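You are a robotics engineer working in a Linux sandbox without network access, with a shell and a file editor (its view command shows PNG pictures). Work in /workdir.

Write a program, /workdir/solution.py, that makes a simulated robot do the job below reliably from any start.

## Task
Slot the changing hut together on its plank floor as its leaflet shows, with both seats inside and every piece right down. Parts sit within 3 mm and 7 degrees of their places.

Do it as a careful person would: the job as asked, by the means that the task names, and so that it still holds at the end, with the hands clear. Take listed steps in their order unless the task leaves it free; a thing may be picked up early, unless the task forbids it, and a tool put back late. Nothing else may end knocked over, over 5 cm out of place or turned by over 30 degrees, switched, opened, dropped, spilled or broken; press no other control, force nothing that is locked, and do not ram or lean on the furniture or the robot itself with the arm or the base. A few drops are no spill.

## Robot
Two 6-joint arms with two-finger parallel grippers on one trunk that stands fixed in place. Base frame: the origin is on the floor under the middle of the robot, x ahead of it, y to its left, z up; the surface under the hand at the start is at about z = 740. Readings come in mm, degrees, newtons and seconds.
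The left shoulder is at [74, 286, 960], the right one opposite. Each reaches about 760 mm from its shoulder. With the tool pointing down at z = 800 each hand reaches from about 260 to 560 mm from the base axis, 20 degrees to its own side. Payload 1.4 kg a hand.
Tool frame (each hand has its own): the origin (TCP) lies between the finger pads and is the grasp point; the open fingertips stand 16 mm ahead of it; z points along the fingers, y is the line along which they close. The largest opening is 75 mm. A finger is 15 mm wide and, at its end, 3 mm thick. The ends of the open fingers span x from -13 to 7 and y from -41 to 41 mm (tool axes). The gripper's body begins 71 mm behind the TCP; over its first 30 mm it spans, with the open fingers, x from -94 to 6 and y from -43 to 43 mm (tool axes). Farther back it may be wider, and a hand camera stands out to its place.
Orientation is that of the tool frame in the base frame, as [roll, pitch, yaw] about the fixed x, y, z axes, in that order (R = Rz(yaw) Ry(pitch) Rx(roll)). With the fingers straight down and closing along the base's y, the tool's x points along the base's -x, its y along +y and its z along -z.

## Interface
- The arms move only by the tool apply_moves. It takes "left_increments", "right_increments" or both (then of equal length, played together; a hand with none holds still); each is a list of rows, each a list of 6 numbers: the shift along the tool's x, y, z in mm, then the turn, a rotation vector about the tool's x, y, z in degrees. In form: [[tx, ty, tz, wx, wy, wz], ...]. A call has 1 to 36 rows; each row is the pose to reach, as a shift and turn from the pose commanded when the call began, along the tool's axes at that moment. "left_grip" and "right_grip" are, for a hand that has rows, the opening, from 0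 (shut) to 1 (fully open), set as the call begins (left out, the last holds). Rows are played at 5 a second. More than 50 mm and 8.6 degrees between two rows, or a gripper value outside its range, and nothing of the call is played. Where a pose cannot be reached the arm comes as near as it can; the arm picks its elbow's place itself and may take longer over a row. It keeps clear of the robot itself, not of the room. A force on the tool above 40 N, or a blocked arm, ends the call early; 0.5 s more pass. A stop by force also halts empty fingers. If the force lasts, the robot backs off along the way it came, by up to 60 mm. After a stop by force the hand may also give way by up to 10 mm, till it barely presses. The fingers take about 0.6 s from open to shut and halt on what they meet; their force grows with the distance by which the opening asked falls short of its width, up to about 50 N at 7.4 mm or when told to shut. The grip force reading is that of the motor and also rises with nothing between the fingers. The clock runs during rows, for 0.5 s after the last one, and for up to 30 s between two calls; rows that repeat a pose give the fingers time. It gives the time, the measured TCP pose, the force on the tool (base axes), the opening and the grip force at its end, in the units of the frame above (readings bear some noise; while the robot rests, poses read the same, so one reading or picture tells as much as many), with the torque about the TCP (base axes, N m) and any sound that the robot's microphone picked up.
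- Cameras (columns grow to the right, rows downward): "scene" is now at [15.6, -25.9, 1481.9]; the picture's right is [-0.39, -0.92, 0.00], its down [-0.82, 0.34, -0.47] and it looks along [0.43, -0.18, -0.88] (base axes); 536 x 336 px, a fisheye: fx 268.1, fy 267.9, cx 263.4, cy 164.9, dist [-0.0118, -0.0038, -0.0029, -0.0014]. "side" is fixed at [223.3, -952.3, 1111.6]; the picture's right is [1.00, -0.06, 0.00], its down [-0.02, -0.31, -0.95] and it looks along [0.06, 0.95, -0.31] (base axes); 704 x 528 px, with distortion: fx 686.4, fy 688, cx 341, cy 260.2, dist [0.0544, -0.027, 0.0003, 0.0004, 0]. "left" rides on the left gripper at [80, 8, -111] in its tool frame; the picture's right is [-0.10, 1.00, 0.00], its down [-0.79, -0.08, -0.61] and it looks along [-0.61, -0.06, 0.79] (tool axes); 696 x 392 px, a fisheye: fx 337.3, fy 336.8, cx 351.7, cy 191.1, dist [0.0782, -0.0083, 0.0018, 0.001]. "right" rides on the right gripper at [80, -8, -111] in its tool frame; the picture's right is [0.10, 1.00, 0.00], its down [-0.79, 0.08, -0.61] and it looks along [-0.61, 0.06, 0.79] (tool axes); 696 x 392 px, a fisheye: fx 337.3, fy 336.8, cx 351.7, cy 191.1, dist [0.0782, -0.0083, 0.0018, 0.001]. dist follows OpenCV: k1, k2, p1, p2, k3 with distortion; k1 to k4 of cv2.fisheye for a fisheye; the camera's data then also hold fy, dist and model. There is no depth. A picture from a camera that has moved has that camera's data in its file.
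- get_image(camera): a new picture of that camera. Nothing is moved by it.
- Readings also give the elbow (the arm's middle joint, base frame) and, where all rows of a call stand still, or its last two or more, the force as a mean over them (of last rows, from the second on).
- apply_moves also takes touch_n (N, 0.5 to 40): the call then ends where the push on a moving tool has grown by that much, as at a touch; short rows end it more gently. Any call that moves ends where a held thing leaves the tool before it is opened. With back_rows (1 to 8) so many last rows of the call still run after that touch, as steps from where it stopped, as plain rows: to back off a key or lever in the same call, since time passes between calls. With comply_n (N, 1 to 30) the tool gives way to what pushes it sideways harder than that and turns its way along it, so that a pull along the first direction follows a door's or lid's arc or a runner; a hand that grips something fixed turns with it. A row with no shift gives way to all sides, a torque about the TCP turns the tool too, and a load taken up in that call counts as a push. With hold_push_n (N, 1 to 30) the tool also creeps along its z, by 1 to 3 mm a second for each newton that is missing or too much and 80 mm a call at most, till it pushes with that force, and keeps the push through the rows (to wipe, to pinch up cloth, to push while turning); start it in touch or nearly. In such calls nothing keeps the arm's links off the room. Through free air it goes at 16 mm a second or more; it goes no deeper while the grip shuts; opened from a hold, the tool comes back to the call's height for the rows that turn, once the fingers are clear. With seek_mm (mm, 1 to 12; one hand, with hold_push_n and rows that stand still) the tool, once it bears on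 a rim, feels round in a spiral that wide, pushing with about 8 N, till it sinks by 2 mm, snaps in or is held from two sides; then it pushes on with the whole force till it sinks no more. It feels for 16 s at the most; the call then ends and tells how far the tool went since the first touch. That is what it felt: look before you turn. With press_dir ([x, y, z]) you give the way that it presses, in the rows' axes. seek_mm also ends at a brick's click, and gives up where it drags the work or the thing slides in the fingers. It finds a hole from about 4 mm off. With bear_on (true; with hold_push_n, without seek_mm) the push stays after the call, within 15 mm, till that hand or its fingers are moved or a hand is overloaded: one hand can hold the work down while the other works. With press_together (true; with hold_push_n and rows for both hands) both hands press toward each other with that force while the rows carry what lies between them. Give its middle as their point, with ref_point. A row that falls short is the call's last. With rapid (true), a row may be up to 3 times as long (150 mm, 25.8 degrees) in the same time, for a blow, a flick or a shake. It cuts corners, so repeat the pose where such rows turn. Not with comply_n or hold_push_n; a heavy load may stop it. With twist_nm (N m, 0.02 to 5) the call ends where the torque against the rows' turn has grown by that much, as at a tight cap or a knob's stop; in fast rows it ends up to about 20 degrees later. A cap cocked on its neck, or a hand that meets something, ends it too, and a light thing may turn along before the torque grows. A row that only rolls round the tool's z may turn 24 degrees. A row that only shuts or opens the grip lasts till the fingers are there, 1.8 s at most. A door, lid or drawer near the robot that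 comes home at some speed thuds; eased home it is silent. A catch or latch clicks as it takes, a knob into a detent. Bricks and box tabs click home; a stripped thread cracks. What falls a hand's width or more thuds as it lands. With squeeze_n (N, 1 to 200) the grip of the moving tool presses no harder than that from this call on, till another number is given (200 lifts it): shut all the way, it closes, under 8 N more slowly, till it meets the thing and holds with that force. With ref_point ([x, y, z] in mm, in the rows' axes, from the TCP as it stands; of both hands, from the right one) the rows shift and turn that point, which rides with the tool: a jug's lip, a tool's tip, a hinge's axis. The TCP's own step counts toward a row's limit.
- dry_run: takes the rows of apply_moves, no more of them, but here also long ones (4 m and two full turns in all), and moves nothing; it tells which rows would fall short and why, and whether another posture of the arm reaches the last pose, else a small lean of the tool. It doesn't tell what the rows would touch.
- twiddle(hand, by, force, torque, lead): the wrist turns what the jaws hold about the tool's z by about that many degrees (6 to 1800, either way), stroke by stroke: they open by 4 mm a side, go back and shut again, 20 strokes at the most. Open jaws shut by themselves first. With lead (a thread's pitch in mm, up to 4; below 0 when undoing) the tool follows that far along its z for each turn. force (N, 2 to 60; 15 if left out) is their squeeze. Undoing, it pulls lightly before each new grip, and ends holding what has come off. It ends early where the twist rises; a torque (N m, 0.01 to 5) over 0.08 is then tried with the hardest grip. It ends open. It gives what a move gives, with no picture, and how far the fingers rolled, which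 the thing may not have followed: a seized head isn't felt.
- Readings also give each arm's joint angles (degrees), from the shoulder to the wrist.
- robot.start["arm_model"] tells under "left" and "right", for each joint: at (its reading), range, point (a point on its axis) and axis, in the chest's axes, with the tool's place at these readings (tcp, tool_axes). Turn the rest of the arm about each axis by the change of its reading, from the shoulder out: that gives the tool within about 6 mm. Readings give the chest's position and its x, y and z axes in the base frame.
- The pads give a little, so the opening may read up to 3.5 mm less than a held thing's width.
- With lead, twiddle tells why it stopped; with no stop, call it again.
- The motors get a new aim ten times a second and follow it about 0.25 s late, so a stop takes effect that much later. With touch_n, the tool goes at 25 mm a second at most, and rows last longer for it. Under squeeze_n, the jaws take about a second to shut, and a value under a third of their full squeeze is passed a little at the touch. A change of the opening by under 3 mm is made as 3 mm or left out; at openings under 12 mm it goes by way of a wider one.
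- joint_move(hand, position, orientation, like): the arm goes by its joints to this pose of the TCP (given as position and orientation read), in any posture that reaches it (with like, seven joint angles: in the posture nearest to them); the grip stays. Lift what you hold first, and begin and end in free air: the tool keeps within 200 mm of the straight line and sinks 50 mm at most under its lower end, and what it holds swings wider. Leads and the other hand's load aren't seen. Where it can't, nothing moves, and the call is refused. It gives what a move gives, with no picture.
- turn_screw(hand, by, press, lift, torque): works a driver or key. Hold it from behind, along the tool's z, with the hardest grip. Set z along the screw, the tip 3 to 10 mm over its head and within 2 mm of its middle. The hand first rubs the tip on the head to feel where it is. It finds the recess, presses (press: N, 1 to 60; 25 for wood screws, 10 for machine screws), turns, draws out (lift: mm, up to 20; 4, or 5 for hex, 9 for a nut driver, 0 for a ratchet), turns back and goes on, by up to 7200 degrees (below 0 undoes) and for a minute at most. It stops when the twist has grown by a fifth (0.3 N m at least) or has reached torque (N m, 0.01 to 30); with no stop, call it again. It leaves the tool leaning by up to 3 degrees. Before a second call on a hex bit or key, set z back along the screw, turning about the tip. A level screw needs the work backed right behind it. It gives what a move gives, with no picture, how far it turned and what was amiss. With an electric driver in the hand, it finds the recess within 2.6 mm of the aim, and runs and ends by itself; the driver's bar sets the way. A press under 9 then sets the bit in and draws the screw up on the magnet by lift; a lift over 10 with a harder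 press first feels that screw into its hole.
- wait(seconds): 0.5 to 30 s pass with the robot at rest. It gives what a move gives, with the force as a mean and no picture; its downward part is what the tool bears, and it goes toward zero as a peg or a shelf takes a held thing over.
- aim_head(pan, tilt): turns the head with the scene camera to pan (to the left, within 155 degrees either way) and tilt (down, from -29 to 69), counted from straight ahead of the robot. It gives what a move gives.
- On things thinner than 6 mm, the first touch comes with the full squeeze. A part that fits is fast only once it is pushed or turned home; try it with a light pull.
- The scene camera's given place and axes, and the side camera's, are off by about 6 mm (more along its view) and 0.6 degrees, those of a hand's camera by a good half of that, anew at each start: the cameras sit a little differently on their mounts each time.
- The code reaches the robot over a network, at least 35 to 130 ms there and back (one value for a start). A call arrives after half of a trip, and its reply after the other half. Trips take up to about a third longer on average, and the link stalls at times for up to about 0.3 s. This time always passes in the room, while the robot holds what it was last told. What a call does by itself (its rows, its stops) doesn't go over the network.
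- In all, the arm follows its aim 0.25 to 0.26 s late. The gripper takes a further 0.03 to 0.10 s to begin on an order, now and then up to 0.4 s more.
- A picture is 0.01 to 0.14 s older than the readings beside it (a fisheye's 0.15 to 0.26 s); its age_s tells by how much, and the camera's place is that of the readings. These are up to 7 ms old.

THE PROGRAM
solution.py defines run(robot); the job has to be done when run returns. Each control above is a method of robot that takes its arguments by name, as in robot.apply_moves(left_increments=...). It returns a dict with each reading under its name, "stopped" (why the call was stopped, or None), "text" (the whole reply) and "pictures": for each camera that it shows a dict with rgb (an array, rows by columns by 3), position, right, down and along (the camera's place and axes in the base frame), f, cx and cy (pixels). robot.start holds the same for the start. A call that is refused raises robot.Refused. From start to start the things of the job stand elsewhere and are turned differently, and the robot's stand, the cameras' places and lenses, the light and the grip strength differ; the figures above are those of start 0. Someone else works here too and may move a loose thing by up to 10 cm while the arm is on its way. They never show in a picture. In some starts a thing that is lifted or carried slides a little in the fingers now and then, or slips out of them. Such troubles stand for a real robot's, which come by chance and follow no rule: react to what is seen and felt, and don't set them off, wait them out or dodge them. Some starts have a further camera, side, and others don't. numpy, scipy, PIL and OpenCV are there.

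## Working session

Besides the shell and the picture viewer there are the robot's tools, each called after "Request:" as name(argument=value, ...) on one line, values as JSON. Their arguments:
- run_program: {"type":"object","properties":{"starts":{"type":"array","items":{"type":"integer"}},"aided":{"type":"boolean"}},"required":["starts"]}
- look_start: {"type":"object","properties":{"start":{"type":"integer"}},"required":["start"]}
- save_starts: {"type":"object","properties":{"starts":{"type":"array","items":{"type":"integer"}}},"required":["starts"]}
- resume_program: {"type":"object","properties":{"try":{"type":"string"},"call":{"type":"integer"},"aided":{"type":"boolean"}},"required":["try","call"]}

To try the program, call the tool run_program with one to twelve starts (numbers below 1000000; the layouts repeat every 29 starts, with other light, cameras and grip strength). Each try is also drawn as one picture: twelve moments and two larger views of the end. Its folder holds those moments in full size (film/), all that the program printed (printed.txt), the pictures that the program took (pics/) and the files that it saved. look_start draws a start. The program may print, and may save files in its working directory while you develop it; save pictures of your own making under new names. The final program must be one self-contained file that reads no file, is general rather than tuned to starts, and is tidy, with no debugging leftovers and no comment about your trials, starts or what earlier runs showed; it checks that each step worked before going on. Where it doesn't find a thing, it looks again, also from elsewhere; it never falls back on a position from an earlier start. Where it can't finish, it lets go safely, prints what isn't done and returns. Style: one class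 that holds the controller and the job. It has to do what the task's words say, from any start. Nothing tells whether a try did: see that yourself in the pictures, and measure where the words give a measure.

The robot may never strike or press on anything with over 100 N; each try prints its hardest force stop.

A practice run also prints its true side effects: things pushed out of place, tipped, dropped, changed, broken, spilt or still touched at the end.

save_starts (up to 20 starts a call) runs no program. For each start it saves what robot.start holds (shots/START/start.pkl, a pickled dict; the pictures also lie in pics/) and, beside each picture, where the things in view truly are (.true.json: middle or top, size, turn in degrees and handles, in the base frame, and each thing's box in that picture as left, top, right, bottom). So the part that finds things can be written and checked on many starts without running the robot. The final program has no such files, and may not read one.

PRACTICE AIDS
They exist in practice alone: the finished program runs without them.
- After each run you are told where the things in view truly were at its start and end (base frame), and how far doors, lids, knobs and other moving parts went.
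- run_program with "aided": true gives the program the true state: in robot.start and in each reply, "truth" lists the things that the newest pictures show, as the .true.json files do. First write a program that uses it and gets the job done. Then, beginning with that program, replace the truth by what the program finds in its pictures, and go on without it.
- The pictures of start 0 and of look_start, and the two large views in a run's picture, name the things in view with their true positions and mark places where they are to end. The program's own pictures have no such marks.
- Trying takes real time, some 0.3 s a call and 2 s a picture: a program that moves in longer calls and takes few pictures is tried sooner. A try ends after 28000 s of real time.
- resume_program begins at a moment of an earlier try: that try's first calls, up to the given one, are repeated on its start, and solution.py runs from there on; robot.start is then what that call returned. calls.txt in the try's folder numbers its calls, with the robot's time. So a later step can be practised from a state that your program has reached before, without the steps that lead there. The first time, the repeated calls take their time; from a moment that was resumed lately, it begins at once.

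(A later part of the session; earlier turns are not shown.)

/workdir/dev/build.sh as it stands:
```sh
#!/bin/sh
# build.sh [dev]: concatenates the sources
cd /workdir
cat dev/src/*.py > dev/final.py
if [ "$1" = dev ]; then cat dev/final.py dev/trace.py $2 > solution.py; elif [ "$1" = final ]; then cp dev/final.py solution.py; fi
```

```bash
cd /workdir; dev/build.sh dev; cat dev/mock.py | head -150; ls runs/008_start25 runs/009_start7
```

```text
# mock.py N [Fx Fy]: runs the program against a simple stand-in for the simulator
import sys,os,json,glob,pickle
os.environ['OMP_NUM_THREADS']='1';os.environ['OPENBLAS_NUM_THREADS']='1'
n=int(sys.argv[1])
W={};exec(open('/workdir/dev/final.py').read(),W)
exec(open('/workdir/dev/final.py').read()+open('/workdir/dev/trace.py').read())
cv2.setNumThreads(1)
def layout(n):
    T={}
    for f in glob.glob(f'/workdir/shots/{n}/pics/*.true.json'):
        for t in list(json.load(open(f)).values())[0] if 'things' not in json.load(open(f)) else json.load(open(f))['things']: T[(t['name'],tuple(t['centre']))]=t
    d=list(T.values()); F=None
    for t in d:
        if t['name']=='plank floor': F=np.array(t['centre'][:2])
    for t in d:
        if F is None and t['name']=='hut work board': F=np.array(t['centre'][:2])+(20,0)
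        if F is None and t['name']=='doorway wall': F=np.array(t['centre'][:2])+(-68,245)
    loose=[]
    for t in d:
        if t['name'] in('cabin seat','cabin roof'):
            c=np.array(t['centre'])-(*F,762); h=14.5 if 'seat' in t['name'] else 30.5
            loose.append((t['name'][6:],flat(*c,t['yaw'])@frame(turn=(t['tilt'],0,0))@frame((0,0,-h))))
    return F,loose
class Mock:
    mock=True
    class Refused(Exception): pass
    def __init__(s,n):
        s.start=pickle.load(open(f'/workdir/shots/{n}/start.pkl','rb')); s.rng=np.random.default_rng(n)
        F,loose=layout(n)
        if len(sys.argv)>3: F=np.array([float(x) for x in sys.argv[2:4]])
        s.w=w=W['HutBuilder'](s); s.k=k=W['HutBuilder'](s); s.t=0
        w.base=w.beam.pose=flat(-F[0],-F[1],-762); k.base=np.eye(4)
        for a in k.arms: a.low=a.low-(3,3,14,2,3,3); a.high=a.high+(3,3,3,2,3,3); a.cmd=k.posture(a,a.angles).read
        for a in w.arms:
            a.errors[:6]=s.rng.normal(0,1.2,6); a.errors[6:12]=(0,.1,.1,.3,.3,0); a.mount=a.mount@frame(s.rng.normal(0,2.5,3),s.rng.normal(0,.2,3)); w.update(a)
        for p in w.parts:
            if p.pose is None:
                i=[i for i,l in enumerate(loose) if l[0]==p.name]
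                p.pose=loose.pop(i[0])[1] if i else flat(-38,-245,-16,90) if p.name=='roof' else flat(-150,-120,-16,30)
                if p.name=='seat': p.pose=raised(p.pose,w.ground(*p.pose[:2,3])-apply(p.pose,p.skin)[:,2].min())
        s.homes=[(p.name.split()[-1],q) for p in w.parts for q in [p.goal]+([p.pose] if not p.loose else [])]
        s.head=(0,69); s.worst={}
    def reply(s,stopped=None,text=''):
        r=dict(stopped=stopped,text=text,time=s.t,pictures={})
        for a,b in zip(s.k.arms,s.w.arms):
            T=s.k.posture(a,b.angles).read; q=np.zeros(7); q[JOINTS]=b.angles
            r.update({a.name+'_position':T[:3,3].round(1),a.name+'_orientation':Rotation.from_matrix(T[:3,:3]).as_euler('xyz',degrees=True).round(1),a.name+'_joint angles':q.round(1),a.name+'_finger_gap':b.gap,a.name+'_wrist_force':[0,0,0]})
        return r
    def aim_head(s,pan,tilt): s.head=(pan,tilt); return s.reply()
    def wait(s,seconds): return s.reply()
    def apply_moves(s,**kw):
        w=s.w; text=''
        for a,b in zip(s.k.arms,w.arms):
            rows=kw.get(a.name+'_increments')
            if rows is None: continue
            assert 1<=len(rows)<=36
            g=kw.get(a.name+'_grip')
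            if g is not None:
                assert 0<=g<=1
                b.gap=75*g
                if b.part and g>0:
                    p=b.part; b.part=None
                    near=[q for nm,q in s.homes if nm==p.name.split()[-1] and norm(q[:3,3]-p.pose[:3,3])<4]
                    if near: p.pose=min((near[0]@flat(0,0,0,t) for t in(0,180)),key=lambda q:norm(difference(q,p.pose)))
                    else:
                        yaw=np.degrees(np.arctan2(p.pose[1,0],p.pose[0,0])); lie=max(p.lies or [SAME],key=lambda l:l[2,:3]@p.pose[2,:3])
                        print('  mock: free release',p.name,six(p.pose)); p.pose=flat(*p.pose[:2,3],w.ground(*p.pose[:2,3]),yaw)@lie
                if g==0:
                    for p in w.parts:
                        P=apply(inv(b.tool)@p.pose,p.skin); m=(P[:,2]<16)&(P[:,2]>-30)&(P[:,0]<6)&(P[:,0]>P[:,2]-22)&(np.abs(P[:,1])<b.was/2+1)
                        if m.sum()>2:
                            h=inv(b.tool)@p.pose; j=np.abs(h[1,:3]).argmax(); y=h[:3,j]*np.sign(h[1,j])
                            h=frame(turn=np.degrees(np.cross(y,(0,1,0))))@h; P=apply(h,p.skin); y0=(P[:,1].max()+P[:,1].min())/2 if p.name!='roof' else h[1,3]
                            b.hold=frame((0,-y0,0))@h; b.part=p; b.gap=(np.ptp(P[:,1]) if p.name!='roof' else 14)-.7
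                b.was=b.gap
            c0=a.cmd; prev=np.eye(4)
            o=w.other(b); solids=[x for i,x in enumerate(w.obstacles(b.part)) if i not in(5,6)]+w.bulk(o,o.angles,o.gap)
            for i,r in enumerate(rows):
                D=frame(r[:3],r[3:]); d=difference(prev,D); prev=D
                if norm(d[:3])>50 or norm(d[3:])>8.6: raise s.Refused(str(d))
                a.cmd=c0@D; a.angles,miss=s.k.solve(a,a.cmd,a.angles)
                if norm(miss)>2: text='hand out of reach'; print('  mock: out of reach',a.angles,miss)
                if i%2==0 and len(rows)!=21 and len(rows)>3:
                    po=w.posture(b,a.angles); pts=apply(po.tool,np.vstack([x+(0,sd*b.gap/2,0) for sd,x in w.finger_skin.items()]+[w.palm_skin]))
                    if b.part and rows and norm(d[:3])>12: pts=np.vstack([pts,apply(po.tool@b.hold,b.part.skin)])
                    ds=w.distance(pts,solids)
                    if ds.min()<-1.4: _say('  mock: HIT',a.name,round(ds.min(),1),pts[ds.argmin()],b.part and b.part.name)
            b.angles=a.angles+s.rng.normal(0,.04,6); w.update(b)
            if b.part:
                p=b.part; near=[q for nm,q in s.homes if nm==p.name.split()[-1] and norm((q[:3,3]-p.pose[:3,3])*(1,1,.2))<3]
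                dz=near[0][2,3]-p.pose[2,3] if near else w.ground(*p.pose[:2,3])-apply(p.pose,p.skin)[:,2].min() if p.lies else 0
                if dz>0: b.angles=w.solve(b,raised(b.tool,dz),b.angles)[0]; w.update(b)
            s.t+=.2*len(rows)+.6
        return s.reply(None,text)
    def get_image(s,camera):
        w=s.w; P=dict(s.start['pictures'][camera])
        if camera=='scene':
            given=frame((15,0,1471),(0,0,s.head[0]))@frame(turn=(0,s.head[1],0))@np.array([[0,0,1,0],[-1,0,0,0],[0,-1,0,0],[0,0,0,1.]])
            pose=w.base@given@frame((3,-4,5),(.4,-.4,.3))
        else:
            b=w.arms[camera=='right']; pose=b.tool@b.mount; given=inv(w.base)@pose
        P.update(position=given[:3,3],right=given[:3,0],down=given[:3,1],along=given[:3,2])
        things=[w.board,w.beam]+w.parts+[x for a in w.arms for x in w.hand(a.tool,a.gap)]
        im=w.render(w.lens_of(camera,P),pose,[(x.shape,x.pose) for x in things])[0]
        P['rgb']=np.clip(cv2.GaussianBlur(im.astype('f4'),(0,0),.8)*.85+s.rng.normal(0,2,im.shape),0,255).astype('u1'); s.t+=.1
        return dict(pictures={camera:P},text='')
if __name__=='__main__':
    d='/tmp/mock/'+'_'.join(sys.argv[1:]); os.makedirs(d,exist_ok=True); os.chdir(d)
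    m=Mock(n); run(m)
    print(sys.argv[1:],'sim',round(m.t),'real',round(_time.time()-_T.t0),'pics',len(_T.pics),[p.name for p in m.w.parts if min(norm(q.goal[:3,3]-p.pose[:3,3]) for q in m.w.parts if q.name==p.name)>1])
runs/008_start25:
calls.txt
film.png
printed.txt
solution.py

runs/009_start7:
calls.txt
dry.pkl
film.png
log.pkl
printed.txt
solution.py
```

Request:
run_program(starts=[25])

```text
start 25: the program ran to its end; ended at 798 s after 312 calls; force stops 0; side effects: hut door1 is still touched; picture: runs/010_start25/film.png
truly, at the start (base frame, mm): cabin seat middle [287.0, -145.0, 760.0], turned 93.0 degrees; cabin seat middle [266.0, -336.0, 760.0], turned -91.0 degrees; striped gable middle [470.0, 140.0, 809.0], turned 0.0 degrees; striped gable middle [470.0, 190.0, 809.0], turned 0.0 degrees; striped gable middle [470.0, 240.0, 809.0], turned 0.0 degrees; plain cabin wall middle [525.0, -275.0, 787.0], turned -90.0 degrees; doorway wall middle [478.0, -275.0, 787.0], turned -90.0 degrees; pink cabin door middle [355.0, 140.0, 783.0], turned 0.0 degrees; purple cabin door middle [355.0, 190.0, 783.0], turned 0.0 degrees; picket fence middle [275.0, 150.0, 772.0], turned -90.0 degrees; picket fence middle [275.0, 240.0, 772.0], turned -90.0 degrees; cabin roof middle [372.0, -275.0, 776.0], turned -90.0 degrees; pennant flag middle [355.0, 275.0, 779.0], turned 90.0 degrees; plank floor middle [410.0, -30.0, 754.0], turned -90.0 degrees; hut work board middle [390.0, -30.0, 750.0], turned -90.0 degrees; changing hut leaflet middle [714.0, 39.0, 873.0], turned -98.0 degrees
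truly, at the end (base frame, mm): cabin seat middle [460.0, -65.0, 765.0], turned 89.0 degrees; cabin seat middle [460.0, 5.0, 765.0], turned -90.0 degrees; striped gable middle [440.0, -100.0, 811.0], turned 0.0 degrees; striped gable middle [441.0, -30.0, 811.0], turned 0.0 degrees; striped gable middle [441.0, 40.0, 811.0], turned 0.0 degrees; plain cabin wall middle [480.0, -30.0, 800.0], turned -90.0 degrees; doorway wall middle [400.0, -30.0, 800.0], turned -90.0 degrees; pink cabin door middle [355.0, 140.0, 783.0], turned 0.0 degrees; purple cabin door middle [308.0, 394.0, 1007.0], turned 22.0 degrees; picket fence middle [275.0, 150.0, 772.0], turned -90.0 degrees; picket fence middle [275.0, 240.0, 772.0], turned -90.0 degrees; cabin roof middle [372.0, -275.0, 776.0], turned -90.0 degrees; pennant flag middle [355.0, 276.0, 778.0], turned 90.0 degrees; tower staircase middle [525.0, -550.0, 775.0], turned -90.0 degrees; slide tower middle [525.0, -630.0, 781.0], turned -90.0 degrees
The purple door: the left arm has no clear way.
The purple door: the left arm has no clear way.
The purple door: the left arm has no clear way.
The purple door: the left arm has no clear way.
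The purple door: the left arm has no clear way.
The purple door: the left arm has no clear way.
The purple door: the left arm has no clear way.
The purple door: the left arm has no clear way.
Not done: purple door, pink door, fence, fence, roof, flag (the purple door would not go in).
```

```bash
cd /workdir; ls -la runs/010_start25 | head; ls runs/010_start25/pics | wc -l; cut -c1-230 runs/010_start25/trace.txt | head -130
```

```text
total 11896
drwxr-xr-x  4 agent agent     4096 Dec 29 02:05 .
drwxr-xr-x 11 agent agent     4096 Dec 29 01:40 ..
-rw-r--r--  1 agent agent     7165 Jan  1  1970 calls.txt
drwxr-xr-x  2 agent agent     4096 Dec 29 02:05 film
-rw-r--r--  1 agent agent  1581635 Jan  1  1970 film.png
-rw-r--r--  1 agent agent 10455482 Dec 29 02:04 log.pkl
drwxr-xr-x  2 agent agent    12288 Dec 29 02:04 pics
-rw-r--r--  1 agent agent      478 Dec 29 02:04 printed.txt
-rw-r--r--  1 agent agent    72414 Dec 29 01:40 solution.py
180
[   10|  11] floor [409.9 -28.6 751.3  -0.3   0.2   0.0]
[   10|  11]   route left -> [-127.9  145.7  151.7] y-20 p10 r-0 top 289 (0.0s)
[   16|  16] mount left True [  78.9    8.8 -104.3]
[   16|  17]   look#4 c7 l 0.94/995 [ 1.6  4.6  8.4 -2.3 -0.5 -0.9]
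[   16|  17]   route right -> [-128.9 -146.5  152.0] y20 p10 r0 top 285 (0.0s)
[   20|  21] mount right True [  81.4   -4.3 -108.1]
[   20|  22]   look#6 c10 r 0.94/1013 [ 2.2  0.8  6.9 -0.1  0.7 -1.8]
[   22|  23]   route right -> [-119.9 -195.7  143.9] y-0 p-10 r0 top 145 (0.0s)
[   25|  27]   look#9 c13 r 0.98/1023 [-1.9  1.8 -0.7 -0.5 -0.6 -0.2]
[   25|  32]   spot seat True [-144.0 -306.9  -18.6    0.0   -0.0   89.9]
[   25|  35]   spot seat True [-123.0 -114.7  -17.7   -0.1   -0.1   92.7]
[   25|  36]   spot roof True [ -38.0 -245.1  -17.0    0.2    0.0   90.1]
[   25|  36] PLAN c13 seat right final=True cost 0.0 w20 from [-144.0 -307.0   14.4] y90 p10 r0 to [50.0 35.0 23.0] y90 p10 r0 (0.2s)
[   25|  37]   vantage [-78.4 131.3 113.6] y-40 p40 r0 (0.4s)
[   37|  44]   route right -> [-144.0 -317.4   73.5] y90 p10 r0 top 144 (0.1s)
[   43|  48]   route left -> [-78.4 131.3 113.6] y-40 p40 r0 top 143 (0.0s)
[   50|  55]   look#15 c19 r 0.97/517 [ 1.8 -0.7 -0.9  0.4  0.3 -0.1] | 1.00/74 moved [ 1.5  0.3  0.5  0.3  0.6 -0.6] togoal [-340.4  194.2   -8.1    0.3    0.6   -0.8]
[   61|  63]     glide c22 z15 miss [ 0.7  0.8  0.3 -0.2  0.0  0.0] F [-1.6  0.1 -0.4] 
[   62|  64]   shut c23 gap 19.0
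[   64|  67]     glide c24 z39 miss [ 0.2  0.0  0.2  0.2  0.0 -0.2] F [ 0.5 -0.1 -1.3] nosettle
[   64|  67]   route right -> [50.0 35.0 48.0] y90 p10 r-0 top 152 (0.2s)
[   75|  84]   look#23 c28 l 0.98/1023 [ 2.3 -1.7  2.0  0.2  0.3 -0.1] r 0.94/1901 [ 3.0 -3.1  0.6 -0.1  0.7 -0.2] | 0.81/103 inhand [-0.1  0.4 -3.6  1.2 -0.8 -0.9] togoal [-0.8 -6.6 30.8 -1.9 -0.5  0.9]
[   84|  94]     glide c30 z3 miss [-3.6  0.2 -0.3  0.2  0.3 -0.0] F [-1.8 -1.3 -0.4] 
[   90| 102]     glide c32 z3 miss [-1.2  1.0 -0.3  0.2  0.3  0.0] F [-3.4 -2.9 -1.7] 
[   95| 110]     glide c33 z3 miss [ 0.4 -0.7  1.0 -0.1 -0.2  0.1] F [-2.3 -2.0 -0.1] 
[   95| 113]   look#29 c35 l 0.98/1005 [ 0.1 -0.2 -0.3  0.0 -0.0  0.0] r 0.94/1994 [ 1.1 -0.8 -0.3  0.0  0.0  0.1] | 0.79/99 inhand [-0.3  0.1  0.1 -0.1  1.3  0.1] togoal [-1.1 -1.4 14.1 -0.0  1.1 -0.1]
[  103| 126]     glide c37 z3 miss [ 0.4  0.2 -3.0 -0.1  0.1 -0.1] F [-0.2  0.1 -0.3] 
[  109| 135]     glide c39 z3 miss [ 0.9  0.1 -0.5  0.1 -0.2 -0.0] F [-5.9 -4.4 -0.8] 
[  109| 138]   look#34 c41 l 0.99/1014 [-0.1  0.3  0.1  0.0  0.0 -0.0] r 0.94/1996 [-1.0  0.2  0.2 -0.0 -0.0 -0.1] | 0.77/97 inhand [-0.3 -0.1  0.1 -0.1  0.3  0.1] togoal [ 2.1  0.3 12.4  0.2  0.1  0.0]
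[  117| 150]     glide c43 z3 miss [ 1.8  0.4  0.8 -0.3 -0.2 -0.0] F [-0.7 -0.8  0.1] 
[  122| 156]     glide c44 z3 miss [ 0.8 -0.2  1.2 -0.0 -0.1  0.0] F [5.4 3.1 0.2] 
[  122| 159]   look#38 c46 l 0.99/1011 [ 0.0  0.1  0.0  0.0 -0.0 -0.1] r 0.94/1988 [-0.8  0.8 -0.1 -0.0  0.1 -0.1] | 0.78/100 inhand [ 0.0 -0.1 -0.4 -0.0  0.4  0.1] togoal [ 1.2  0.5 14.8  0.1  0.4  0.1]
[  130| 174]     glide c48 z-6 miss [ 0.2 -0.3  1.3 -0.1 -0.1 -0.0] F [-3.3 -2.3  0.1] 
[  136| 189]     glide c50 z-14 miss [ 1.1 -0.1  4.8 -0.1  0.0  0.2] F [4.6 2.7 1.3] 
[  136| 193]   look#43 c52 l 0.98/999 [ 0.3 -0.3 -0.0 -0.1 -0.0  0.0] r 0.94/2117 [ 1.4 -0.3 -0.1 -0.0 -0.2  0.1] | 0.87/82 inhand [ 0.1  0.0  0.4 -0.1 -0.4 -0.1] togoal [ 0.1 -0.3  0.2 -0.0 -0.6  0.1]
[  143| 204]     glide c54 z74 miss [ 2.2  3.3  8.7 -1.0  0.6  0.1] F [ 2.4  3.0 -1.1] nosettle
[  143| 207]   look#46 c56 l 0.99/997 [ 0.0 -0.0  0.0 -0.0 -0.0 -0.0] r 0.96/1696 [-1.6  1.7  0.5  0.1  0.2 -0.1] | 1.00/109 moved [ 0.6 -1.4 -2.7  1.6  0.3  0.2] togoal [ 0.1  0.8 -2.0  2.1 -0.2  0.3]
[  143| 207] PLAN c56 seat right final=True cost 0.0 w20 from [-123.1 -114.7   15.3] y93 p10 r-0 to [ 50.0 -35.0  23.0] y90 p10 r0 (0.1s)
[  143| 208]   vantage [-78.4  61.3 113.6] y-40 p40 r0 (0.3s)
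[  147| 210]   route right -> [-122.8 -125.1   74.4] y93 p10 r-0 top 91 (0.1s)
[  151| 213]   route left -> [-78.4  61.3 113.6] y-40 p40 r0 top 114 (0.0s)
[  158| 219]   look#52 c62 r 0.99/1175 [-0.5  1.0  0.9  0.0  0.1 -0.1] | 1.00/70 moved [-0.3  0.2  0.5  0.0 -0.8  0.5] togoal [-80.0 173.3  -7.2  -0.1  -0.8   3.2]
[  168| 225]     glide c65 z16 miss [ 0.6  0.4 -0.8 -0.2  0.1 -0.0] F [ 1.2 -0.2 -0.1] 
[  169| 227]   shut c66 gap 19.1
[  171| 230]     glide c67 z40 miss [ 0.9  0.9  0.5 -0.0 -0.1 -0.0] F [ 0.1 -1.6 -0.4] nosettle
[  171| 230]   route right -> [ 50.0 -35.0  48.0] y90 p10 r-0 top 222 (0.3s)
[  182| 247]   look#60 c71 l 0.97/1132 [ 1.7  0.0  0.7 -0.0  0.1 -0.0] r 0.98/1979 [-0.5 -0.3 -0.4 -0.0  0.2 -0.2] | 0.75/105 inhand [-1.5  0.1  0.3  0.5 -1.4 -0.5] togoal [ 0.7  0.7 23.7 -0.3 -1.1  0.4]
[  190| 255]     glide c73 z3 miss [ 0.4 -1.1  2.8 -0.2 -0.0 -0.0] F [-1.3 -1.3  0.2] 
[  196| 262]     glide c75 z3 miss [ 0.3 -2.0  0.3 -0.2 -0.1 -0.0] F [1.3 0.9 0.2] 
[  202| 271]     glide c77 z3 miss [ 0.0 -0.3 -1.1 -0.0  0.0 -0.0] F [-0.8 -0.5 -0.4] 
[  202| 274]   look#67 c79 l 0.97/1111 [ 0.0 -0.3 -0.1  0.0 -0.0  0.0] r 0.97/2036 [ 1.0 -0.8 -0.1  0.0 -0.1  0.1] | 0.72/98 inhand [ 0.1  0.2 -0.3 -0.3 -1.0 -0.1] togoal [-0.5 -0.7 12.1  0.2 -1.1  0.0]
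[  210| 282]     glide c81 z3 miss [-0.8  0.9  0.6  0.1  0.0  0.0] F [-1.2 -1.6  0.0] 
[  215| 288]     glide c82 z3 miss [ 0.0 -0.4  1.4 -0.0  0.1  0.1] F [-0.3 -1.5  0.6] 
[  215| 291]   look#71 c84 l 0.97/1101 [ 0.0 -0.4 -0.1  0.1 -0.0  0.0] r 0.96/2028 [ 0.7 -0.3 -0.1 -0.0  0.0  0.1] | 0.71/99 inhand [ 0.0  0.0 -0.1 -0.1  0.2 -0.0] togoal [-0.9 -0.6 14.4  0.1  0.3  0.0]
[  223| 301]     glide c86 z3 miss [-0.5  0.9 -1.2  0.1 -0.0 -0.0] F [-1.5 -1.7 -0.3] 
[  228| 307]     glide c87 z3 miss [-0.5 -0.3 -0.2 -0.0  0.0 -0.0] F [-3.9 -2.4 -0.6] 
[  228| 310]   look#75 c89 l 0.97/1099 [-0.0 -0.1 -0.0 -0.0  0.0  0.0] r 0.97/2038 [-0.3  0.2  0.1  0.0 -0.0 -0.0] | 0.76/100 inhand [-0.1  0.1  0.1 -0.2 -0.4  0.1] togoal [ 0.1  0.1 12.6  0.2 -0.4  0.0]
[  236| 327]     glide c91 z-6 miss [ 0.4  0.2 -0.3 -0.1 -0.0 -0.1] F [-1.6 -1.9  0.0] 
[  242| 343]     glide c93 z-14 miss [-0.2 -0.2  3.5 -0.1  0.1 -0.0] F [0.3 0.7 1.9] 
[  242| 346]   look#80 c95 l 0.98/1121 [-0.1 -0.0  0.0  0.0 -0.0  0.0] r 0.97/2103 [-0.3  0.2  0.0 -0.0 -0.1 -0.1] | 0.65/82 inhand [-0.2 -0.0  0.4 -0.1 -0.3 -0.1] togoal [ 0.5  0.0 -0.8  0.0 -0.2  0.1]
[  248| 354]     glide c97 z78 miss [ 1.6  2.3  6.7 -0.7  0.6 -0.2] F [ 1.9  1.1 -2.0] nosettle
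[  248| 357]   look#83 c99 l 0.97/1129 [-0.0  0.0 -0.0  0.0 -0.0 -0.0] r 0.97/1731 [-1.0  0.8  0.4 -0.0  0.1 -0.1] | 0.94/107 moved [-0.4  0.4 -1.0  0.9 -0.0 -0.9] togoal [ 0.6 -0.1 -1.9  0.7 -0.4 -0.8]
[  248| 358] PLAN c99 gable left final=True cost 1.3 w3 from [ 60.0 170.0  88.0] y0 p30 r0 to [ 30.0 -70.0  90.0] y0 p30 r0 (0.1s)
[  248| 358]   vantage [  -1.3 -222.7  136.8] y80 p40 r-0 (0.4s)
[  252| 360]   route left -> [ 30.0 170.0 140.0] y-0 p30 r-0 top 140 (0.1s)
[  257| 364]   route right -> [  -1.3 -222.7  136.8] y80 p40 r-0 top 137 (0.1s)
[  265| 370]   look#89 c105 l 0.98/863 [ 0.2 -1.2 -0.1  0.3  0.1 -0.1] | 0.73/117 moved [-0.0 -0.0  0.0 -0.0  0.0 -0.1] togoal [ 30.0 240.0  -2.0  -0.0   0.0  -0.1]
[  275| 377]     glide c108 z88 miss [ 0.3 -0.4  0.1  0.1  0.2  0.1] F [ 3.1 -0.8  0.1] 
[  276| 380]   shut c109 gap 2.2
[  278| 384]     glide c110 z112 miss [ 1.8 -0.2  3.2 -0.1  0.2  0.1] F [ 2.8 -0.6 -1.1] nosettle
[  278| 385]   route left -> [ 30.0 -70.0 115.0] y0 p30 r-0 top 148 (0.1s)
[  287| 400]   look#97 c114 r 0.98/542 [ 1.2  0.0 -1.1  0.1  0.1 -0.1] l 0.96/863 [ 3.9 -0.3 -1.1  0.3  0.2  0.3] | 0.88/558 inhand [-0.8  0.1 -1.2  0.1 -0.6 -0.0] togoal [-1.0 -3.3 31.4 -0.8 -1.0 -0.3]
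[  295| 414]     glide c116 z13 miss [ 1.7 -3.1  2.8 -0.6 -0.3 -0.0] F [ 0.5 -0.1  0.4] 
[  301| 427]     glide c118 z13 miss [-0.9 -0.0 -5.3  0.0  0.2  0.0] F [-3.3  2.8 -2.3] 
[  308| 444]     glide c120 z13 miss [-0.2  0.6  4.3  0.1 -0.0  0.1] F [ 3.3 -3.9  1.4] 
[  314| 458]     glide c122 z13 miss [-0.1  0.1 -5.5  0.1  0.1 -0.0] F [ 1.0 -1.1 -0.9] 
[  320| 475]     glide c124 z13 miss [-1.4  2.0 -1.5  0.3  0.3  0.0] F [-6.5  7.0 -2.1] 
[  327| 489]     glide c126 z13 miss [ 0.4  1.9 -2.1  0.2  0.0  0.1] F [-2.8  2.2 -0.2] 
[  333| 499]     glide c128 z13 miss [ 0.4  0.3  0.2  0.0 -0.1 -0.0] F [ 0.1 -0.6 -0.6] 
[  333| 502]   look#112 c130 r 0.97/480 [ 0.0 -0.1 -0.2  0.0  0.0 -0.0] l 0.96/1005 [-0.3  0.4  0.5 -0.2  0.0 -0.1] | 0.86/538 inhand [ 0.2  0.0 -0.2 -0.0  0.1 -0.0] togoal [ 0.5  0.9 13.1  0.1  0.0  0.2]
[  341| 521]     glide c132 z4 miss [-0.1  0.1 -2.2  0.0  0.1 -0.0] F [ 6.3 -8.0  1.4] 
[  348| 539]     glide c134 z-4 miss [ 0.5 -0.3  4.4 -0.2 -0.1 -0.0] F [ 2.0 -2.3  1.5] 
[  348| 543]   look#117 c136 r 0.96/459 [ 0.1  0.1 -0.2  0.0 -0.0 -0.0] l 0.96/1139 [ 0.0  0.2 -0.0 -0.1 -0.1 -0.1] | 0.88/499 inhand [-0.1 -0.0  0.0  0.0  0.1 -0.0] togoal [ 0.6 -0.2  0.4 -0.2 -0.2  0.0]
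[  354| 549]     glide c138 z137 miss [-1.9  1.3  3.2 -0.2  0.1 -0.1] F [ 1.9 -2.5 -0.6] nosettle
[  354| 552]   look#120 c140 r 0.96/463 [-0.0 -0.1 -0.0  0.0  0.0  0.0] l 0.98/886 [-0.8  1.5  0.8 -0.0  0.1 -0.1] | 0.86/457 moved [ 0.0  0.0 -0.1 -0.1  0.2 -0.0] togoal [ 0.5 -0.1  0.3 -0.2 -0.0 -0.0]
[  354| 552] PLAN c140 gable left final=True cost 0.0 w3 from [ 60.0 220.0  88.0] y0 p10 r0 to [30.0  0.0 90.0] y0 p10 r0 (0.0s)
[  354| 553]   vantage [ -51.7 -132.8  136.8] y60 p40 r-0 (0.5s)
[  357| 555]   route left -> [ 49.6 220.0 147.1] y-0 p10 r0 top 147 (0.1s)
[  362| 558]   route right -> [ -51.7 -132.8  136.8] y60 p40 r-0 top 137 (0.0s)
[  369| 565]   look#126 c146 l 0.99/934 [ 0.2 -0.2 -0.5  0.2  0.2  0.0] | 0.65/121 moved [-0.1  0.0 -0.0  0.0 -0.1 -0.2] togoal [ 29.9 220.0  -2.0   0.0  -0.1  -0.2]
[  379| 571]     glide c149 z88 miss [ 1.3  0.8  0.7 -0.2  0.3  0.1] F [ 2.8 -0.5  0.1] 
[  380| 575]   shut c150 gap 2.2
[  382| 582]     glide c151 z112 miss [ 1.5  1.1  4.0 -0.2  0.8 -0.0] F [ 1.3 -0.8 -2.1] nosettle
[  382| 582]   route left -> [ 30.0   0.0 115.0] y0 p10 r-0 top 144 (0.1s)
[  391| 599]   look#134 c155 r 0.97/753 [ 0.6 -1.1 -0.6  0.4 -0.5 -0.2] l 0.98/1047 [0.3 0.5 0.2 0.2 0.0 0.0] | 0.85/398 inhand [-1.9  0.0  0.8  0.3 -1.3 -0.1] togoal [ 6.2 -2.6 27.8 -0.8 -1.8  0.0]
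[  399| 616]     glide c157 z13 miss [ 1.5 -1.4  0.7 -0.2 -0.3 -0.1] F [-1.2  0.8 -0.8] 
[  406| 634]     glide c159 z13 miss [-0.8  1.1 -2.7  0.1  0.1  0.1] F [-3.0  2.8 -0.8] 
[  412| 650]     glide c161 z13 miss [-1.6  1.5  0.1  0.2  0.3  0.1] F [-5.9  5.5 -2.1] 
[  418| 664]     glide c163 z13 miss [ 3.4 -2.8  8.7 -0.7 -0.8 -0.2] F [-1.7  2.1  0.8] 
[  425| 678]     glide c165 z13 miss [ 0.2 -0.2 -0.9 -0.0 -0.1  0.1] F [ 4.5 -3.1  0.1] 
[  425| 682]   look#145 c167 r 0.95/734 [-0.1 -0.2 -0.1 -0.0 -0.0 -0.1] l 0.98/1237 [-0.0 -0.4 -0.2 -0.0  0.0 -0.0] | 0.75/363 inhand [ 1.5  0.1  0.6 -0.0 -0.6 -0.0] togoal [-0.4 -0.5 11.5 -0.0 -0.6  0.1]
[  433| 705]     glide c169 z4 miss [ 0.1  0.0 -3.6  0.2 -0.0 -0.0] F [10.2 -7.1  3.3] 
[  439| 725]     glide c171 z-4 miss [ 0.7 -0.4  3.9 -0.3 -0.3 -0.0] F [ 9.9 -6.9  4.3] 
[  439| 729]   look#150 c173 r 0.96/720 [-0.1  0.1 -0.0  0.0  0.0  0.0] l 0.98/1344 [ 0.4 -0.1 -0.4 -0.1 -0.1  0.0] | 0.76/344 inhand [-0.1 -0.0 -0.0 -0.1  0.2  0.0] togoal [ 0.0 -0.3  0.3 -0.2 -0.1 -0.0]
[  445| 743]     glide c175 z147 miss [-4.1  0.4 -4.4  2.1 -2.3 -0.7] F [-5.3  5.4 -0.3] nosettle
[  445| 746]   look#153 c177 r 0.95/712 [-0.0 -0.1  0.0 -0.0 -0.0  0.0] l 0.97/946 [ 0.7  3.0  3.1 -0.4  0.5 -0.1] | 0.81/332 moved [ 0.9 -0.3  1.0  0.2 -0.2  0.2] togoal [ 0.1  0.2  0.1  0.2 -0.1  0.1]
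[  445| 746] PLAN c177 gable left final=True cost 0.0 w3 from [ 60.0 270.0  88.0] y0 p10 r0 to [30.0 70.0 90.0] y0 p10 r0 (0.0s)
[  445| 747]   vantage [-51.7 -62.8 136.8] y60 p40 r0 (0.4s)
[  449| 749]   route left -> [ 49.6 270.0 147.1] y-0 p10 r0 top 176 (0.1s)
[  454| 752]   route right -> [-51.7 -62.8 136.8] y60 p40 r0 top 137 (0.0s)
[  461| 759]   look#159 c183 l 0.99/775 [-0.3  0.3 -0.4  0.3  0.1  0.0] | 0.55/130 moved [ 0.0  0.1  0.0 -0.3 -0.0  0.0] togoal [ 30.0 200.1  -2.0  -0.3  -0.0   0.0]
[  470| 765]     glide c186 z88 miss [ 0.7  0.8 -0.2 -0.2  0.4 -0.0] F [ 1.7 -0.4  0.3] 
[  472| 768]   shut c187 gap 2.2
[  474| 774]     glide c188 z112 miss [ 2.4  0.4  5.7 -0.2  0.7  0.1] F [ 3.8 -0.6  0.1] nosettle
[  474| 774]   route left -> [ 30.0  70.0 115.0] y0 p10 r-0 top 141 (0.3s)
[  482| 791]   look#167 c192 r 0.92/599 [ 0.2 -0.2 -0.0  0.1 -0.1  0.0] l 0.97/1028 [ 0.4 -1.1 -0.5  0.0 -0.0  0.1] | 0.86/430 inhand [-0.2  0.1  0.1 -0.1 -0.2 -0.3] togoal [-2.3 -0.0 22.0  0.3  0.0  0.2]
[  490| 807]     glide c194 z13 miss [ 2.1 -1.5  0.7 -0.1 -0.4 -0.1] F [ 1.6 -1.1 -0.8] 
[  497| 820]     glide c196 z13 miss [ 0.5 -0.5 -0.0  0.0 -0.1  0.0] F [-1.0  1.1 -0.9] 
[  497| 824]   look#172 c198 r 0.93/588 [ 0.1  0.2  0.1  0.0 -0.0  0.0] l 0.99/1035 [-0.3  0.1 -0.1  0.0 -0.1 -0.0] | 0.84/396 inhand [ 0.0  0.0  0.1  0.1  0.0 -0.1] togoal [ 0.8 -0.5 13.1 -0.1 -0.1  0.1]
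[  503| 834]     glide c199 z13 miss [ 0.2 -0.3 -0.1 -0.1 -0.0  0.1] F [ 1.7 -1.6 -0.7] 
[  503| 839]   look#174 c201 r 0.93/585 [-0.0  0.1 -0.0 -0.0 -0.0 -0.0] l 0.98/1040 [ 0.0 -0.0 -0.0 -0.0  0.0  0.0] | 0.83/393 inhand [ 0.0 -0.0 -0.0  0.1 -0.0  0.1] togoal [ 0.1 -0.5 13.0 -0.1 -0.0  0.0]
[  511| 862]     glide c203 z4 miss [-0.0  0.4 -2.0 -0.0  0.0  0.0] F [-0.5  0.7 -0.5] 
[  517| 883]     glide c205 z-4 miss [ 0.3 -0.2  4.2 -0.1 -0.0 -0.1] F [ 2.5 -1.6  1.6] 
[  517| 887]   look#179 c207 r 0.92/559 [-0.1 -0.1 -0.0  0.0 -0.0 -0.1] l 0.98/1095 [ 0.1  0.3 -0.2  0.0 -0.0 -0.0] | 0.77/350 inhand [-0.1  0.0  0.1 -0.0  0.1 -0.1] togoal [ 0.2  0.1  0.3 -0.2  0.0  0.0]
[  523| 897]     glide c209 z145 miss [ 2.0  2.3  4.1 -0.3  0.7 -0.2] F [ 7.0 -3.4  1.6] nosettle
[  523| 901]   look#182 c211 r 0.92/568 [-0.1  0.4  0.2 -0.0  0.0  0.0] l 0.97/952 [-0.7  1.0  0.8 -0.1  0.1 -0.2] | 0.78/333 moved [-0.6 -0.3  0.1 -0.1 -0.0 -0.2] togoal [ 0.2 -0.2  0.3 -0.3 -0.1 -0.1]
[  523| 906] PLAN c211 plain wall right final=True cost 3.4 w3 from [ 115.0 -285.0   60.0] y90 p20 r0 to [ 70.0 -40.0  73.0] y90 p20 r0 (4.9s)
[  523| 907]   vantage [-83.6  46.6 152.1] y-20 p40 r0 (0.6s)
[  532| 911]   route right -> [ 115.0 -305.5  116.4] y90 p20 r-0 top 138 (0.1s)
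[  537| 915]   route left -> [-83.6  46.6 152.1] y-20 p40 r0 top 154 (0.0s)
```

View /workdir/runs/010_start25/film.png

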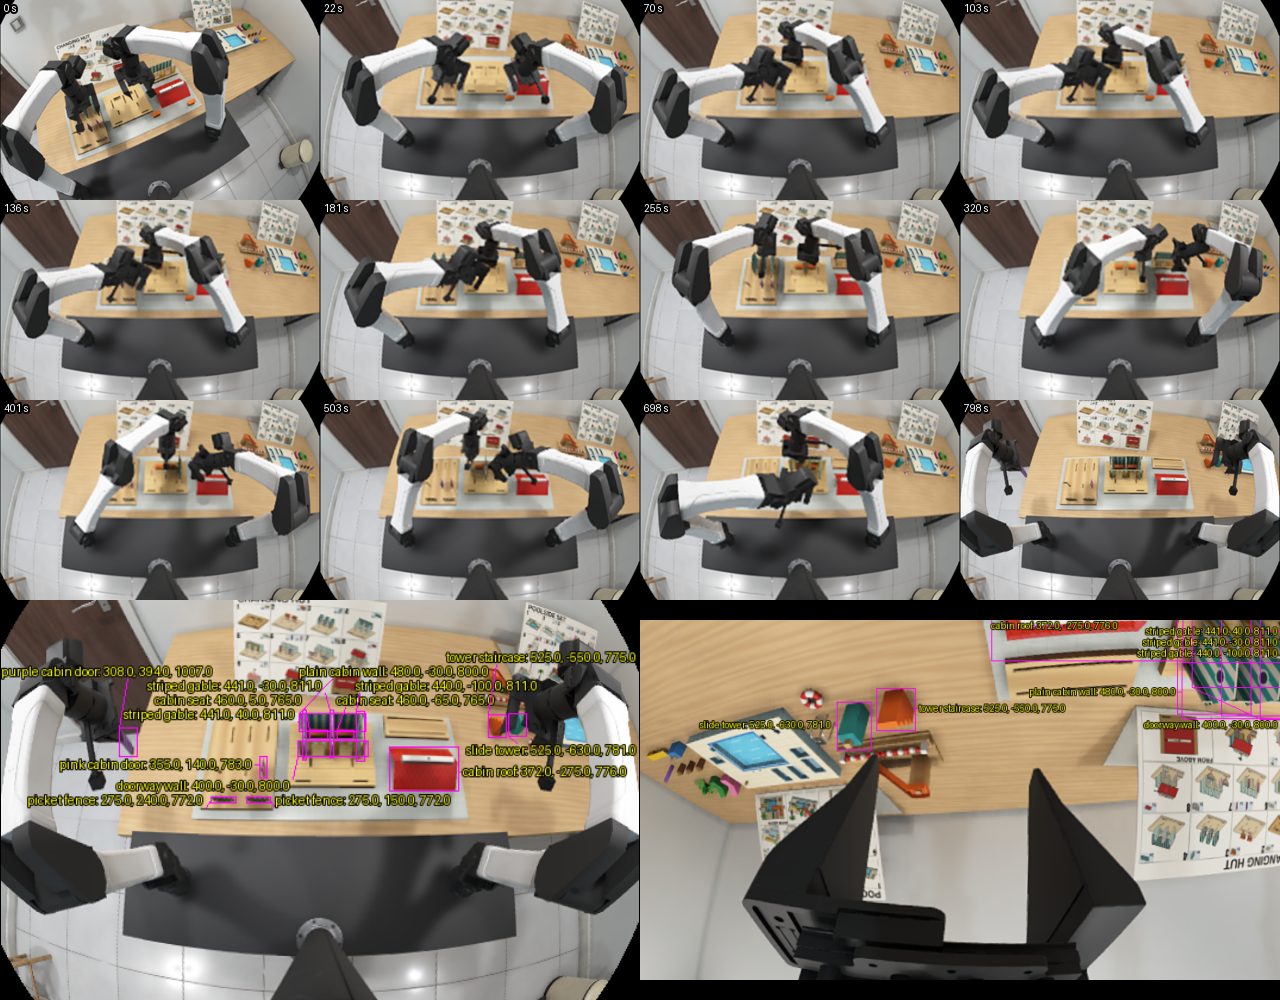

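```bash
cd /workdir; cut -c1-230 runs/010_start25/trace.txt | sed -n '131,200p'; head -30 runs/010_start25/calls.txt; ls runs/010_start25/pics | head -8; ls runs/010_start25/film
```

```text
[  545| 923]   look#188 c217 r 0.99/417 [-0.9 -0.9 -0.2  0.3  0.1 -0.1] | 0.81/145 moved [-0.0 -0.9  0.1 -0.7  0.1  0.3] togoal [-245.0  -45.9  -12.9   -0.7    0.1    0.3]
[  555| 929]     glide c220 z60 miss [ 0.2 -1.2 -0.9  0.3  0.0  0.0] F [-2.8  0.1  0.1] 
[  556| 933]   shut c221 gap 2.2
[  558| 938]     glide c222 z84 miss [ 3.1  2.7  6.5 -0.9 -0.1  0.4] F [ 4.7 -0.7 -1.3] nosettle
[  558| 938]   route right -> [ 70.0 -40.0 169.0] y90 p20 r-0 top 170 (0.2s)
[  567| 954]   look#196 c226 l 0.94/683 [ 1.4  1.0  0.4 -0.0 -0.1 -0.1] r 0.95/507 [ 1.4 -0.0 -0.5  0.1  0.0  0.2] | 0.83/507 inhand [-1.5 -0.1  1.9  0.5  0.0  0.8] togoal [-0.4  0.1 93.3  0.2  0.3 -1.1]
[  575| 969]     glide c228 z84 miss [ 0.3 -0.1 -2.4  0.3  0.1 -0.1] F [3.5 3.3 1.2] 
[  575| 973]   look#199 c230 l 0.95/659 [-0.0 -0.1 -0.0  0.0  0.0  0.0] r 0.94/545 [-0.7  0.4  0.4 -0.1  0.0 -0.1] | 0.83/493 inhand [-0.0  0.0 -0.1 -0.1  0.0  0.1] togoal [ 1.0  0.5 81.5  0.4  0.2 -0.0]
[  584| 999]     glide c232 z46 miss [ 0.3  0.4  0.7  0.0 -0.0 -0.0] F [4.1 1.2 0.1] 
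[  584|1003]   look#202 c234 l 0.95/641 [-0.0 -0.4 -0.0 -0.0  0.0  0.0] r 0.97/588 [ 0.1 -0.3  0.3 -0.1 -0.0  0.0] | 0.85/435 inhand [-0.1  0.1 -0.2 -0.3 -0.0  0.1] togoal [ 0.5  0.8 46.7  0.4 -0.1 -0.0]
[  592|1028]     glide c236 z37 miss [-0.1  1.4 -0.2  0.0  0.0  0.1] F [3.5 0.7 0.8] 
[  599|1048]     glide c238 z25 miss [ 0.2 -0.2 -0.3 -0.2 -0.1  0.0] F [-2.2 -1.1 -0.6] 
[  605|1070]     glide c240 z13 miss [ 0.4 -0.7  1.9 -0.3  0.0  0.1] F [-2.5 -1.7  0.0] 
[  612|1090]     glide c242 z-4 miss [ 0.1 -0.9  3.8 -0.3 -0.1 -0.1] F [ 0.1 -0.7  0.3] 
[  612|1094]   look#211 c244 l 0.95/607 [-0.2 -0.1 -0.2 -0.0 -0.0  0.0] r 0.98/743 [ 0.3  0.1 -0.7  0.2 -0.2  0.0] | 0.89/264 inhand [-0.1  0.0  0.0  0.5  0.2 -0.7] togoal [-0.3 -1.5  0.3 -1.1 -0.0  0.3]
[  618|1102]     glide c246 z127 miss [ 2.4  2.3  4.4 -0.7  0.3  0.2] F [ 1.3  0.8 -0.3] nosettle
[  618|1105]   look#214 c248 l 0.97/623 [-0.0  0.1  0.0  0.0 -0.0 -0.0] r 0.97/720 [-1.4  0.7  0.8 -0.1  0.2 -0.2] | 0.92/267 moved [-0.1 -0.5 -0.4 -0.3  0.4  0.0] togoal [-0.3 -2.1 -0.1 -1.5  0.4  0.4]
[  618|1108] PLAN c248 doorway wall right final=True cost 2.0 w3 from [  68.0 -225.0   60.0] y90 p10 r0 to [-10.0  20.0  73.0] y90 p10 r0 (3.2s)
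[  618|1109]   vantage [-163.6   46.6  153.6] y-20 p40 r0 (0.4s)
[  625|1112]   route right -> [  68.0 -235.4  119.1] y90 p10 r-0 top 140 (0.1s)
[  629|1115]   route left -> [-163.6   46.6  153.6] y-20 p40 r0 top 154 (0.0s)
[  636|1121]   look#220 c254 r 0.99/475 [ 1.4 -0.4 -0.3  0.0 -0.1  0.2] | 0.92/105 moved [ 0.1 -0.2  0.2 -0.2  0.0  0.1] togoal [-244.9  -78.2  -12.8   -0.2    0.0    0.1]
[  646|1128]     glide c257 z60 miss [ 0.3 -0.1  1.0 -0.0 -0.1  0.2] F [-0.3  0.5  0.5] 
[  647|1131]   shut c258 gap 2.3
[  649|1137]     glide c259 z84 miss [ 1.0  3.7  3.6 -0.7  0.0 -0.0] F [-0.6 -0.2 -1.3] nosettle
[  649|1137]   route right -> [-10.0  20.0 169.0] y90 p10 r-0 top 241 (0.2s)
[  660|1157]   look#228 c263 l 0.99/619 [-0.1 -0.0 -0.1 -0.0 -0.0 -0.0] r 0.95/665 [-0.6  1.3  0.1  0.1  0.1  0.1] | 0.74/432 inhand [-0.7  0.2 -0.4  0.4 -0.0  0.2] togoal [  3.5  -0.2 100.0  -0.8  -0.3  -0.5]
[  668|1172]     glide c265 z84 miss [-1.4  2.7 -3.4  0.4  0.4  0.1] F [-2.4 -2.5 -1.9] 
[  674|1183]     glide c267 z84 miss [ 1.6 -0.3  0.4 -0.1 -0.1  0.2] F [-1.5 -2.4 -1.9] 
[  679|1190]     glide c268 z84 miss [-2.6  1.7 -4.4  0.5  0.5 -0.1] F [-0.9  0.3 -1.4] 
[  685|1201]     glide c270 z84 miss [-1.6 -0.0  1.8 -0.0 -0.1 -0.0] F [-3.5 -2.5 -2.0] 
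[  692|1212]     glide c272 z84 miss [ 1.8 -2.1  4.0 -0.5 -0.4  0.0] F [-1.2 -1.3 -0.3] 
[  698|1223]     glide c274 z84 miss [-0.8  0.2 -1.9  0.2  0.2  0.0] F [-0.7 -0.2 -0.7] 
[  698|1227]   look#240 c276 l 0.99/619 [ 0.2 -0.1 -0.0  0.0 -0.0  0.0] r 0.95/698 [ 1.2 -0.9  0.1  0.0 -0.0  0.1] | 0.83/434 inhand [-0.1  0.1 -0.1  0.2  0.3 -0.2] togoal [-2.2 -1.0 82.0 -0.1  0.5 -0.0]
[  706|1240]     glide c278 z84 miss [-1.0 -0.0  0.6  0.1  0.1 -0.1] F [-0.2  0.3 -0.5] 
[  706|1244]   look#243 c280 l 0.99/588 [-0.0 -0.1 -0.1 -0.0 -0.0  0.0] r 0.95/681 [-0.0  0.3 -0.3 -0.0  0.1  0.0] | 0.79/449 inhand [ 0.1  0.0  0.1 -0.2 -0.1  0.0] togoal [-1.0  0.6 84.7  0.3  0.1 -0.0]
[  715|1272]     glide c282 z46 miss [-0.1  0.9  0.1  0.0  0.0  0.1] F [5.6 3.6 0.6] 
[  715|1275]   look#246 c284 l 0.98/589 [-0.0 -0.4 -0.1 -0.0 -0.0 -0.0] r 0.95/741 [ 0.4 -0.8 -0.9  0.1 -0.3  0.0] | 0.86/429 inhand [-0.7 -0.2 -1.3  0.6  0.2  0.0] togoal [-0.1 -0.9 48.3 -0.7 -0.0 -0.1]
[  723|1298]     glide c286 z37 miss [ 2.1 -2.4  2.8 -0.4 -0.2 -0.0] F [-2.3 -2.9 -0.2] 
[  729|1325]     glide c288 z25 miss [-0.4 -1.1  1.7 -0.3 -0.1 -0.1] F [-4.0 -2.4 -1.7] 
[  736|1348]     glide c290 z13 miss [ 1.0 -0.9  2.5 -0.3 -0.3 -0.1] F [-5.5 -4.4 -0.7] 
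[  743|1374]     glide c292 z-4 miss [ 0.1 -1.1  6.1 -0.3 -0.0 -0.2] F [1.3 1.9 1.9] 
[  747|1392]     glide c293 z-4 miss [-0.7 -1.6  5.9 -0.5  0.1 -0.1] F [1.5 1.1 1.3] 
[  747|1396]   look#256 c295 l 0.98/586 [ 0.2  0.4 -0.2  0.1  0.0 -0.0] r 0.97/830 [-0.6  1.0  0.8  0.0  0.2 -0.2] | 0.85/375 inhand [ 0.7  0.0  0.8  0.1 -0.1  0.1] togoal [-0.7 -0.8  0.3 -0.6  0.2 -0.0]
[  754|1405]     glide c297 z126 miss [ 0.5 -0.2  3.0 -0.0  0.5 -0.2] F [6.8 4.6 0.7] nosettle
[  754|1408]   look#259 c299 l 1.00/569 [-0.1 -0.1 -0.0  0.0 -0.0  0.0] r 0.96/784 [-0.1  0.7  0.4 -0.0  0.1 -0.1] | 0.90/392 moved [-1.9  1.7 -0.2  0.0  0.2 -0.2] togoal [-0.7 -0.5  0.1 -0.8  0.2 -0.1]
[  754|1409] PLAN c299 purple door left final=True cost 3.2 w3 from [-71.0 220.0  53.0] y0 p30 r0 to [-47.0 -53.0  55.0] y0 p30 r0 (1.4s)
[  754|1410]   vantage [ -62.3 -205.7  127.6] y80 p40 r-0 (0.4s)
[  758|1413]   route left -> [-101.0  220.0  105.0] y-0 p30 r0 top 200 (0.2s)
[  764|1416]   route right -> [ -62.3 -205.7  127.6] y80 p40 r-0 top 180 (0.2s)
[  773|1424]   look#265 c305 l 0.97/752 [ 0.2 -0.2 -0.8 -0.2  0.1 -0.2] | 0.94/65 moved [-0.1 -0.0 -0.1  0.0 -0.1  0.0] togoal [-24.1 273.0  -2.1   0.0  -0.1   0.0]
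[  783|1430]     glide c308 z53 miss [-1.5 -0.0 -1.1  0.1 -0.1 -0.1] F [ 0.5 -1.1  0.3] 
[  784|1435]   shut c309 gap 2.3
[  786|1442]     glide c310 z77 miss [-1.5 -0.1  0.0  0.0 -0.5  0.0] F [-2.3  1.2 -0.9] nosettle
[  786|1442]   route left -> [-47.0 -53.0  80.0] y0 p30 r-0 None (0.2s)
[  786|1442]   route right -> [-110.5 -357.4  278.3] y-18 p25 r0 top 278 (0.1s)
[  792|1451]   route left -> [-47.0 -53.0  80.0] y0 p30 r-0 None (0.2s)
[  792|1451] TROUBLE <run_path>.Trouble: the left arm has no clear way
[  792|1451]   route left -> [-47.0 -53.0  80.0] y0 p30 r-0 None (0.2s)
[  792|1451]   route right -> [-110.5 -357.4  278.3] y-18 p25 r0 top 278 (0.0s)
[  792|1452]   route left -> [-47.0 -53.0  80.0] y0 p30 r-0 None (0.2s)
[  792|1452] TROUBLE <run_path>.Trouble: the left arm has no clear way
[  792|1452]   route left -> [-47.0 -53.0  80.0] y0 p30 r-0 None (0.2s)
[  792|1452]   route right -> [-110.5 -357.4  278.3] y-18 p25 r0 top 278 (0.0s)
[  792|1452]   route left -> [-47.0 -53.0  80.0] y0 p30 r-0 None (0.2s)
[  792|1452] TROUBLE <run_path>.Trouble: the left arm has no clear way
[  792|1452]   route left -> [-47.0 -53.0  80.0] y0 p30 r-0 None (0.2s)
[  792|1452]   route right -> [-110.5 -357.4  278.3] y-18 p25 r0 top 278 (0.0s)
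[  792|1452]   route left -> [-47.0 -53.0  80.0] y0 p30 r-0 None (0.2s)
[  792|1452] TROUBLE <run_path>.Trouble: the left arm has no clear way
1 4.4 s apply_moves
2 8.2 s apply_moves
3 9.6 s aim_head
4 9.6 s get_image
5 16.0 s apply_moves
6 16.1 s get_image
7 16.4 s get_image
8 20.4 s apply_moves
9 20.4 s get_image
10 20.7 s get_image
11 22.5 s apply_moves
12 25.1 s apply_moves
13 25.1 s get_image
14 36.8 s apply_moves
15 41.7 s apply_moves
16 42.9 s apply_moves
17 45.7 s apply_moves
18 50.5 s apply_moves
19 50.5 s get_image
20 53.2 s apply_moves
21 56.2 s apply_moves
22 61.0 s apply_moves
23 62.4 s apply_moves
24 64.5 s apply_moves
25 70.3 s apply_moves
26 75.1 s apply_moves
27 75.2 s get_image
28 75.2 s get_image
29 78.9 s apply_moves
30 83.9 s apply_moves
000_left.json
000_left.png
000_right.json
000_right.png
000_scene.json
000_scene.png
000_side.json
000_side.png
00_0s.png
01_22s.png
02_70s.png
03_103s.png
04_136s.png
05_181s.png
06_255s.png
07_320s.png
08_401s.png
09_503s.png
10_698s.png
11_798s.png
```

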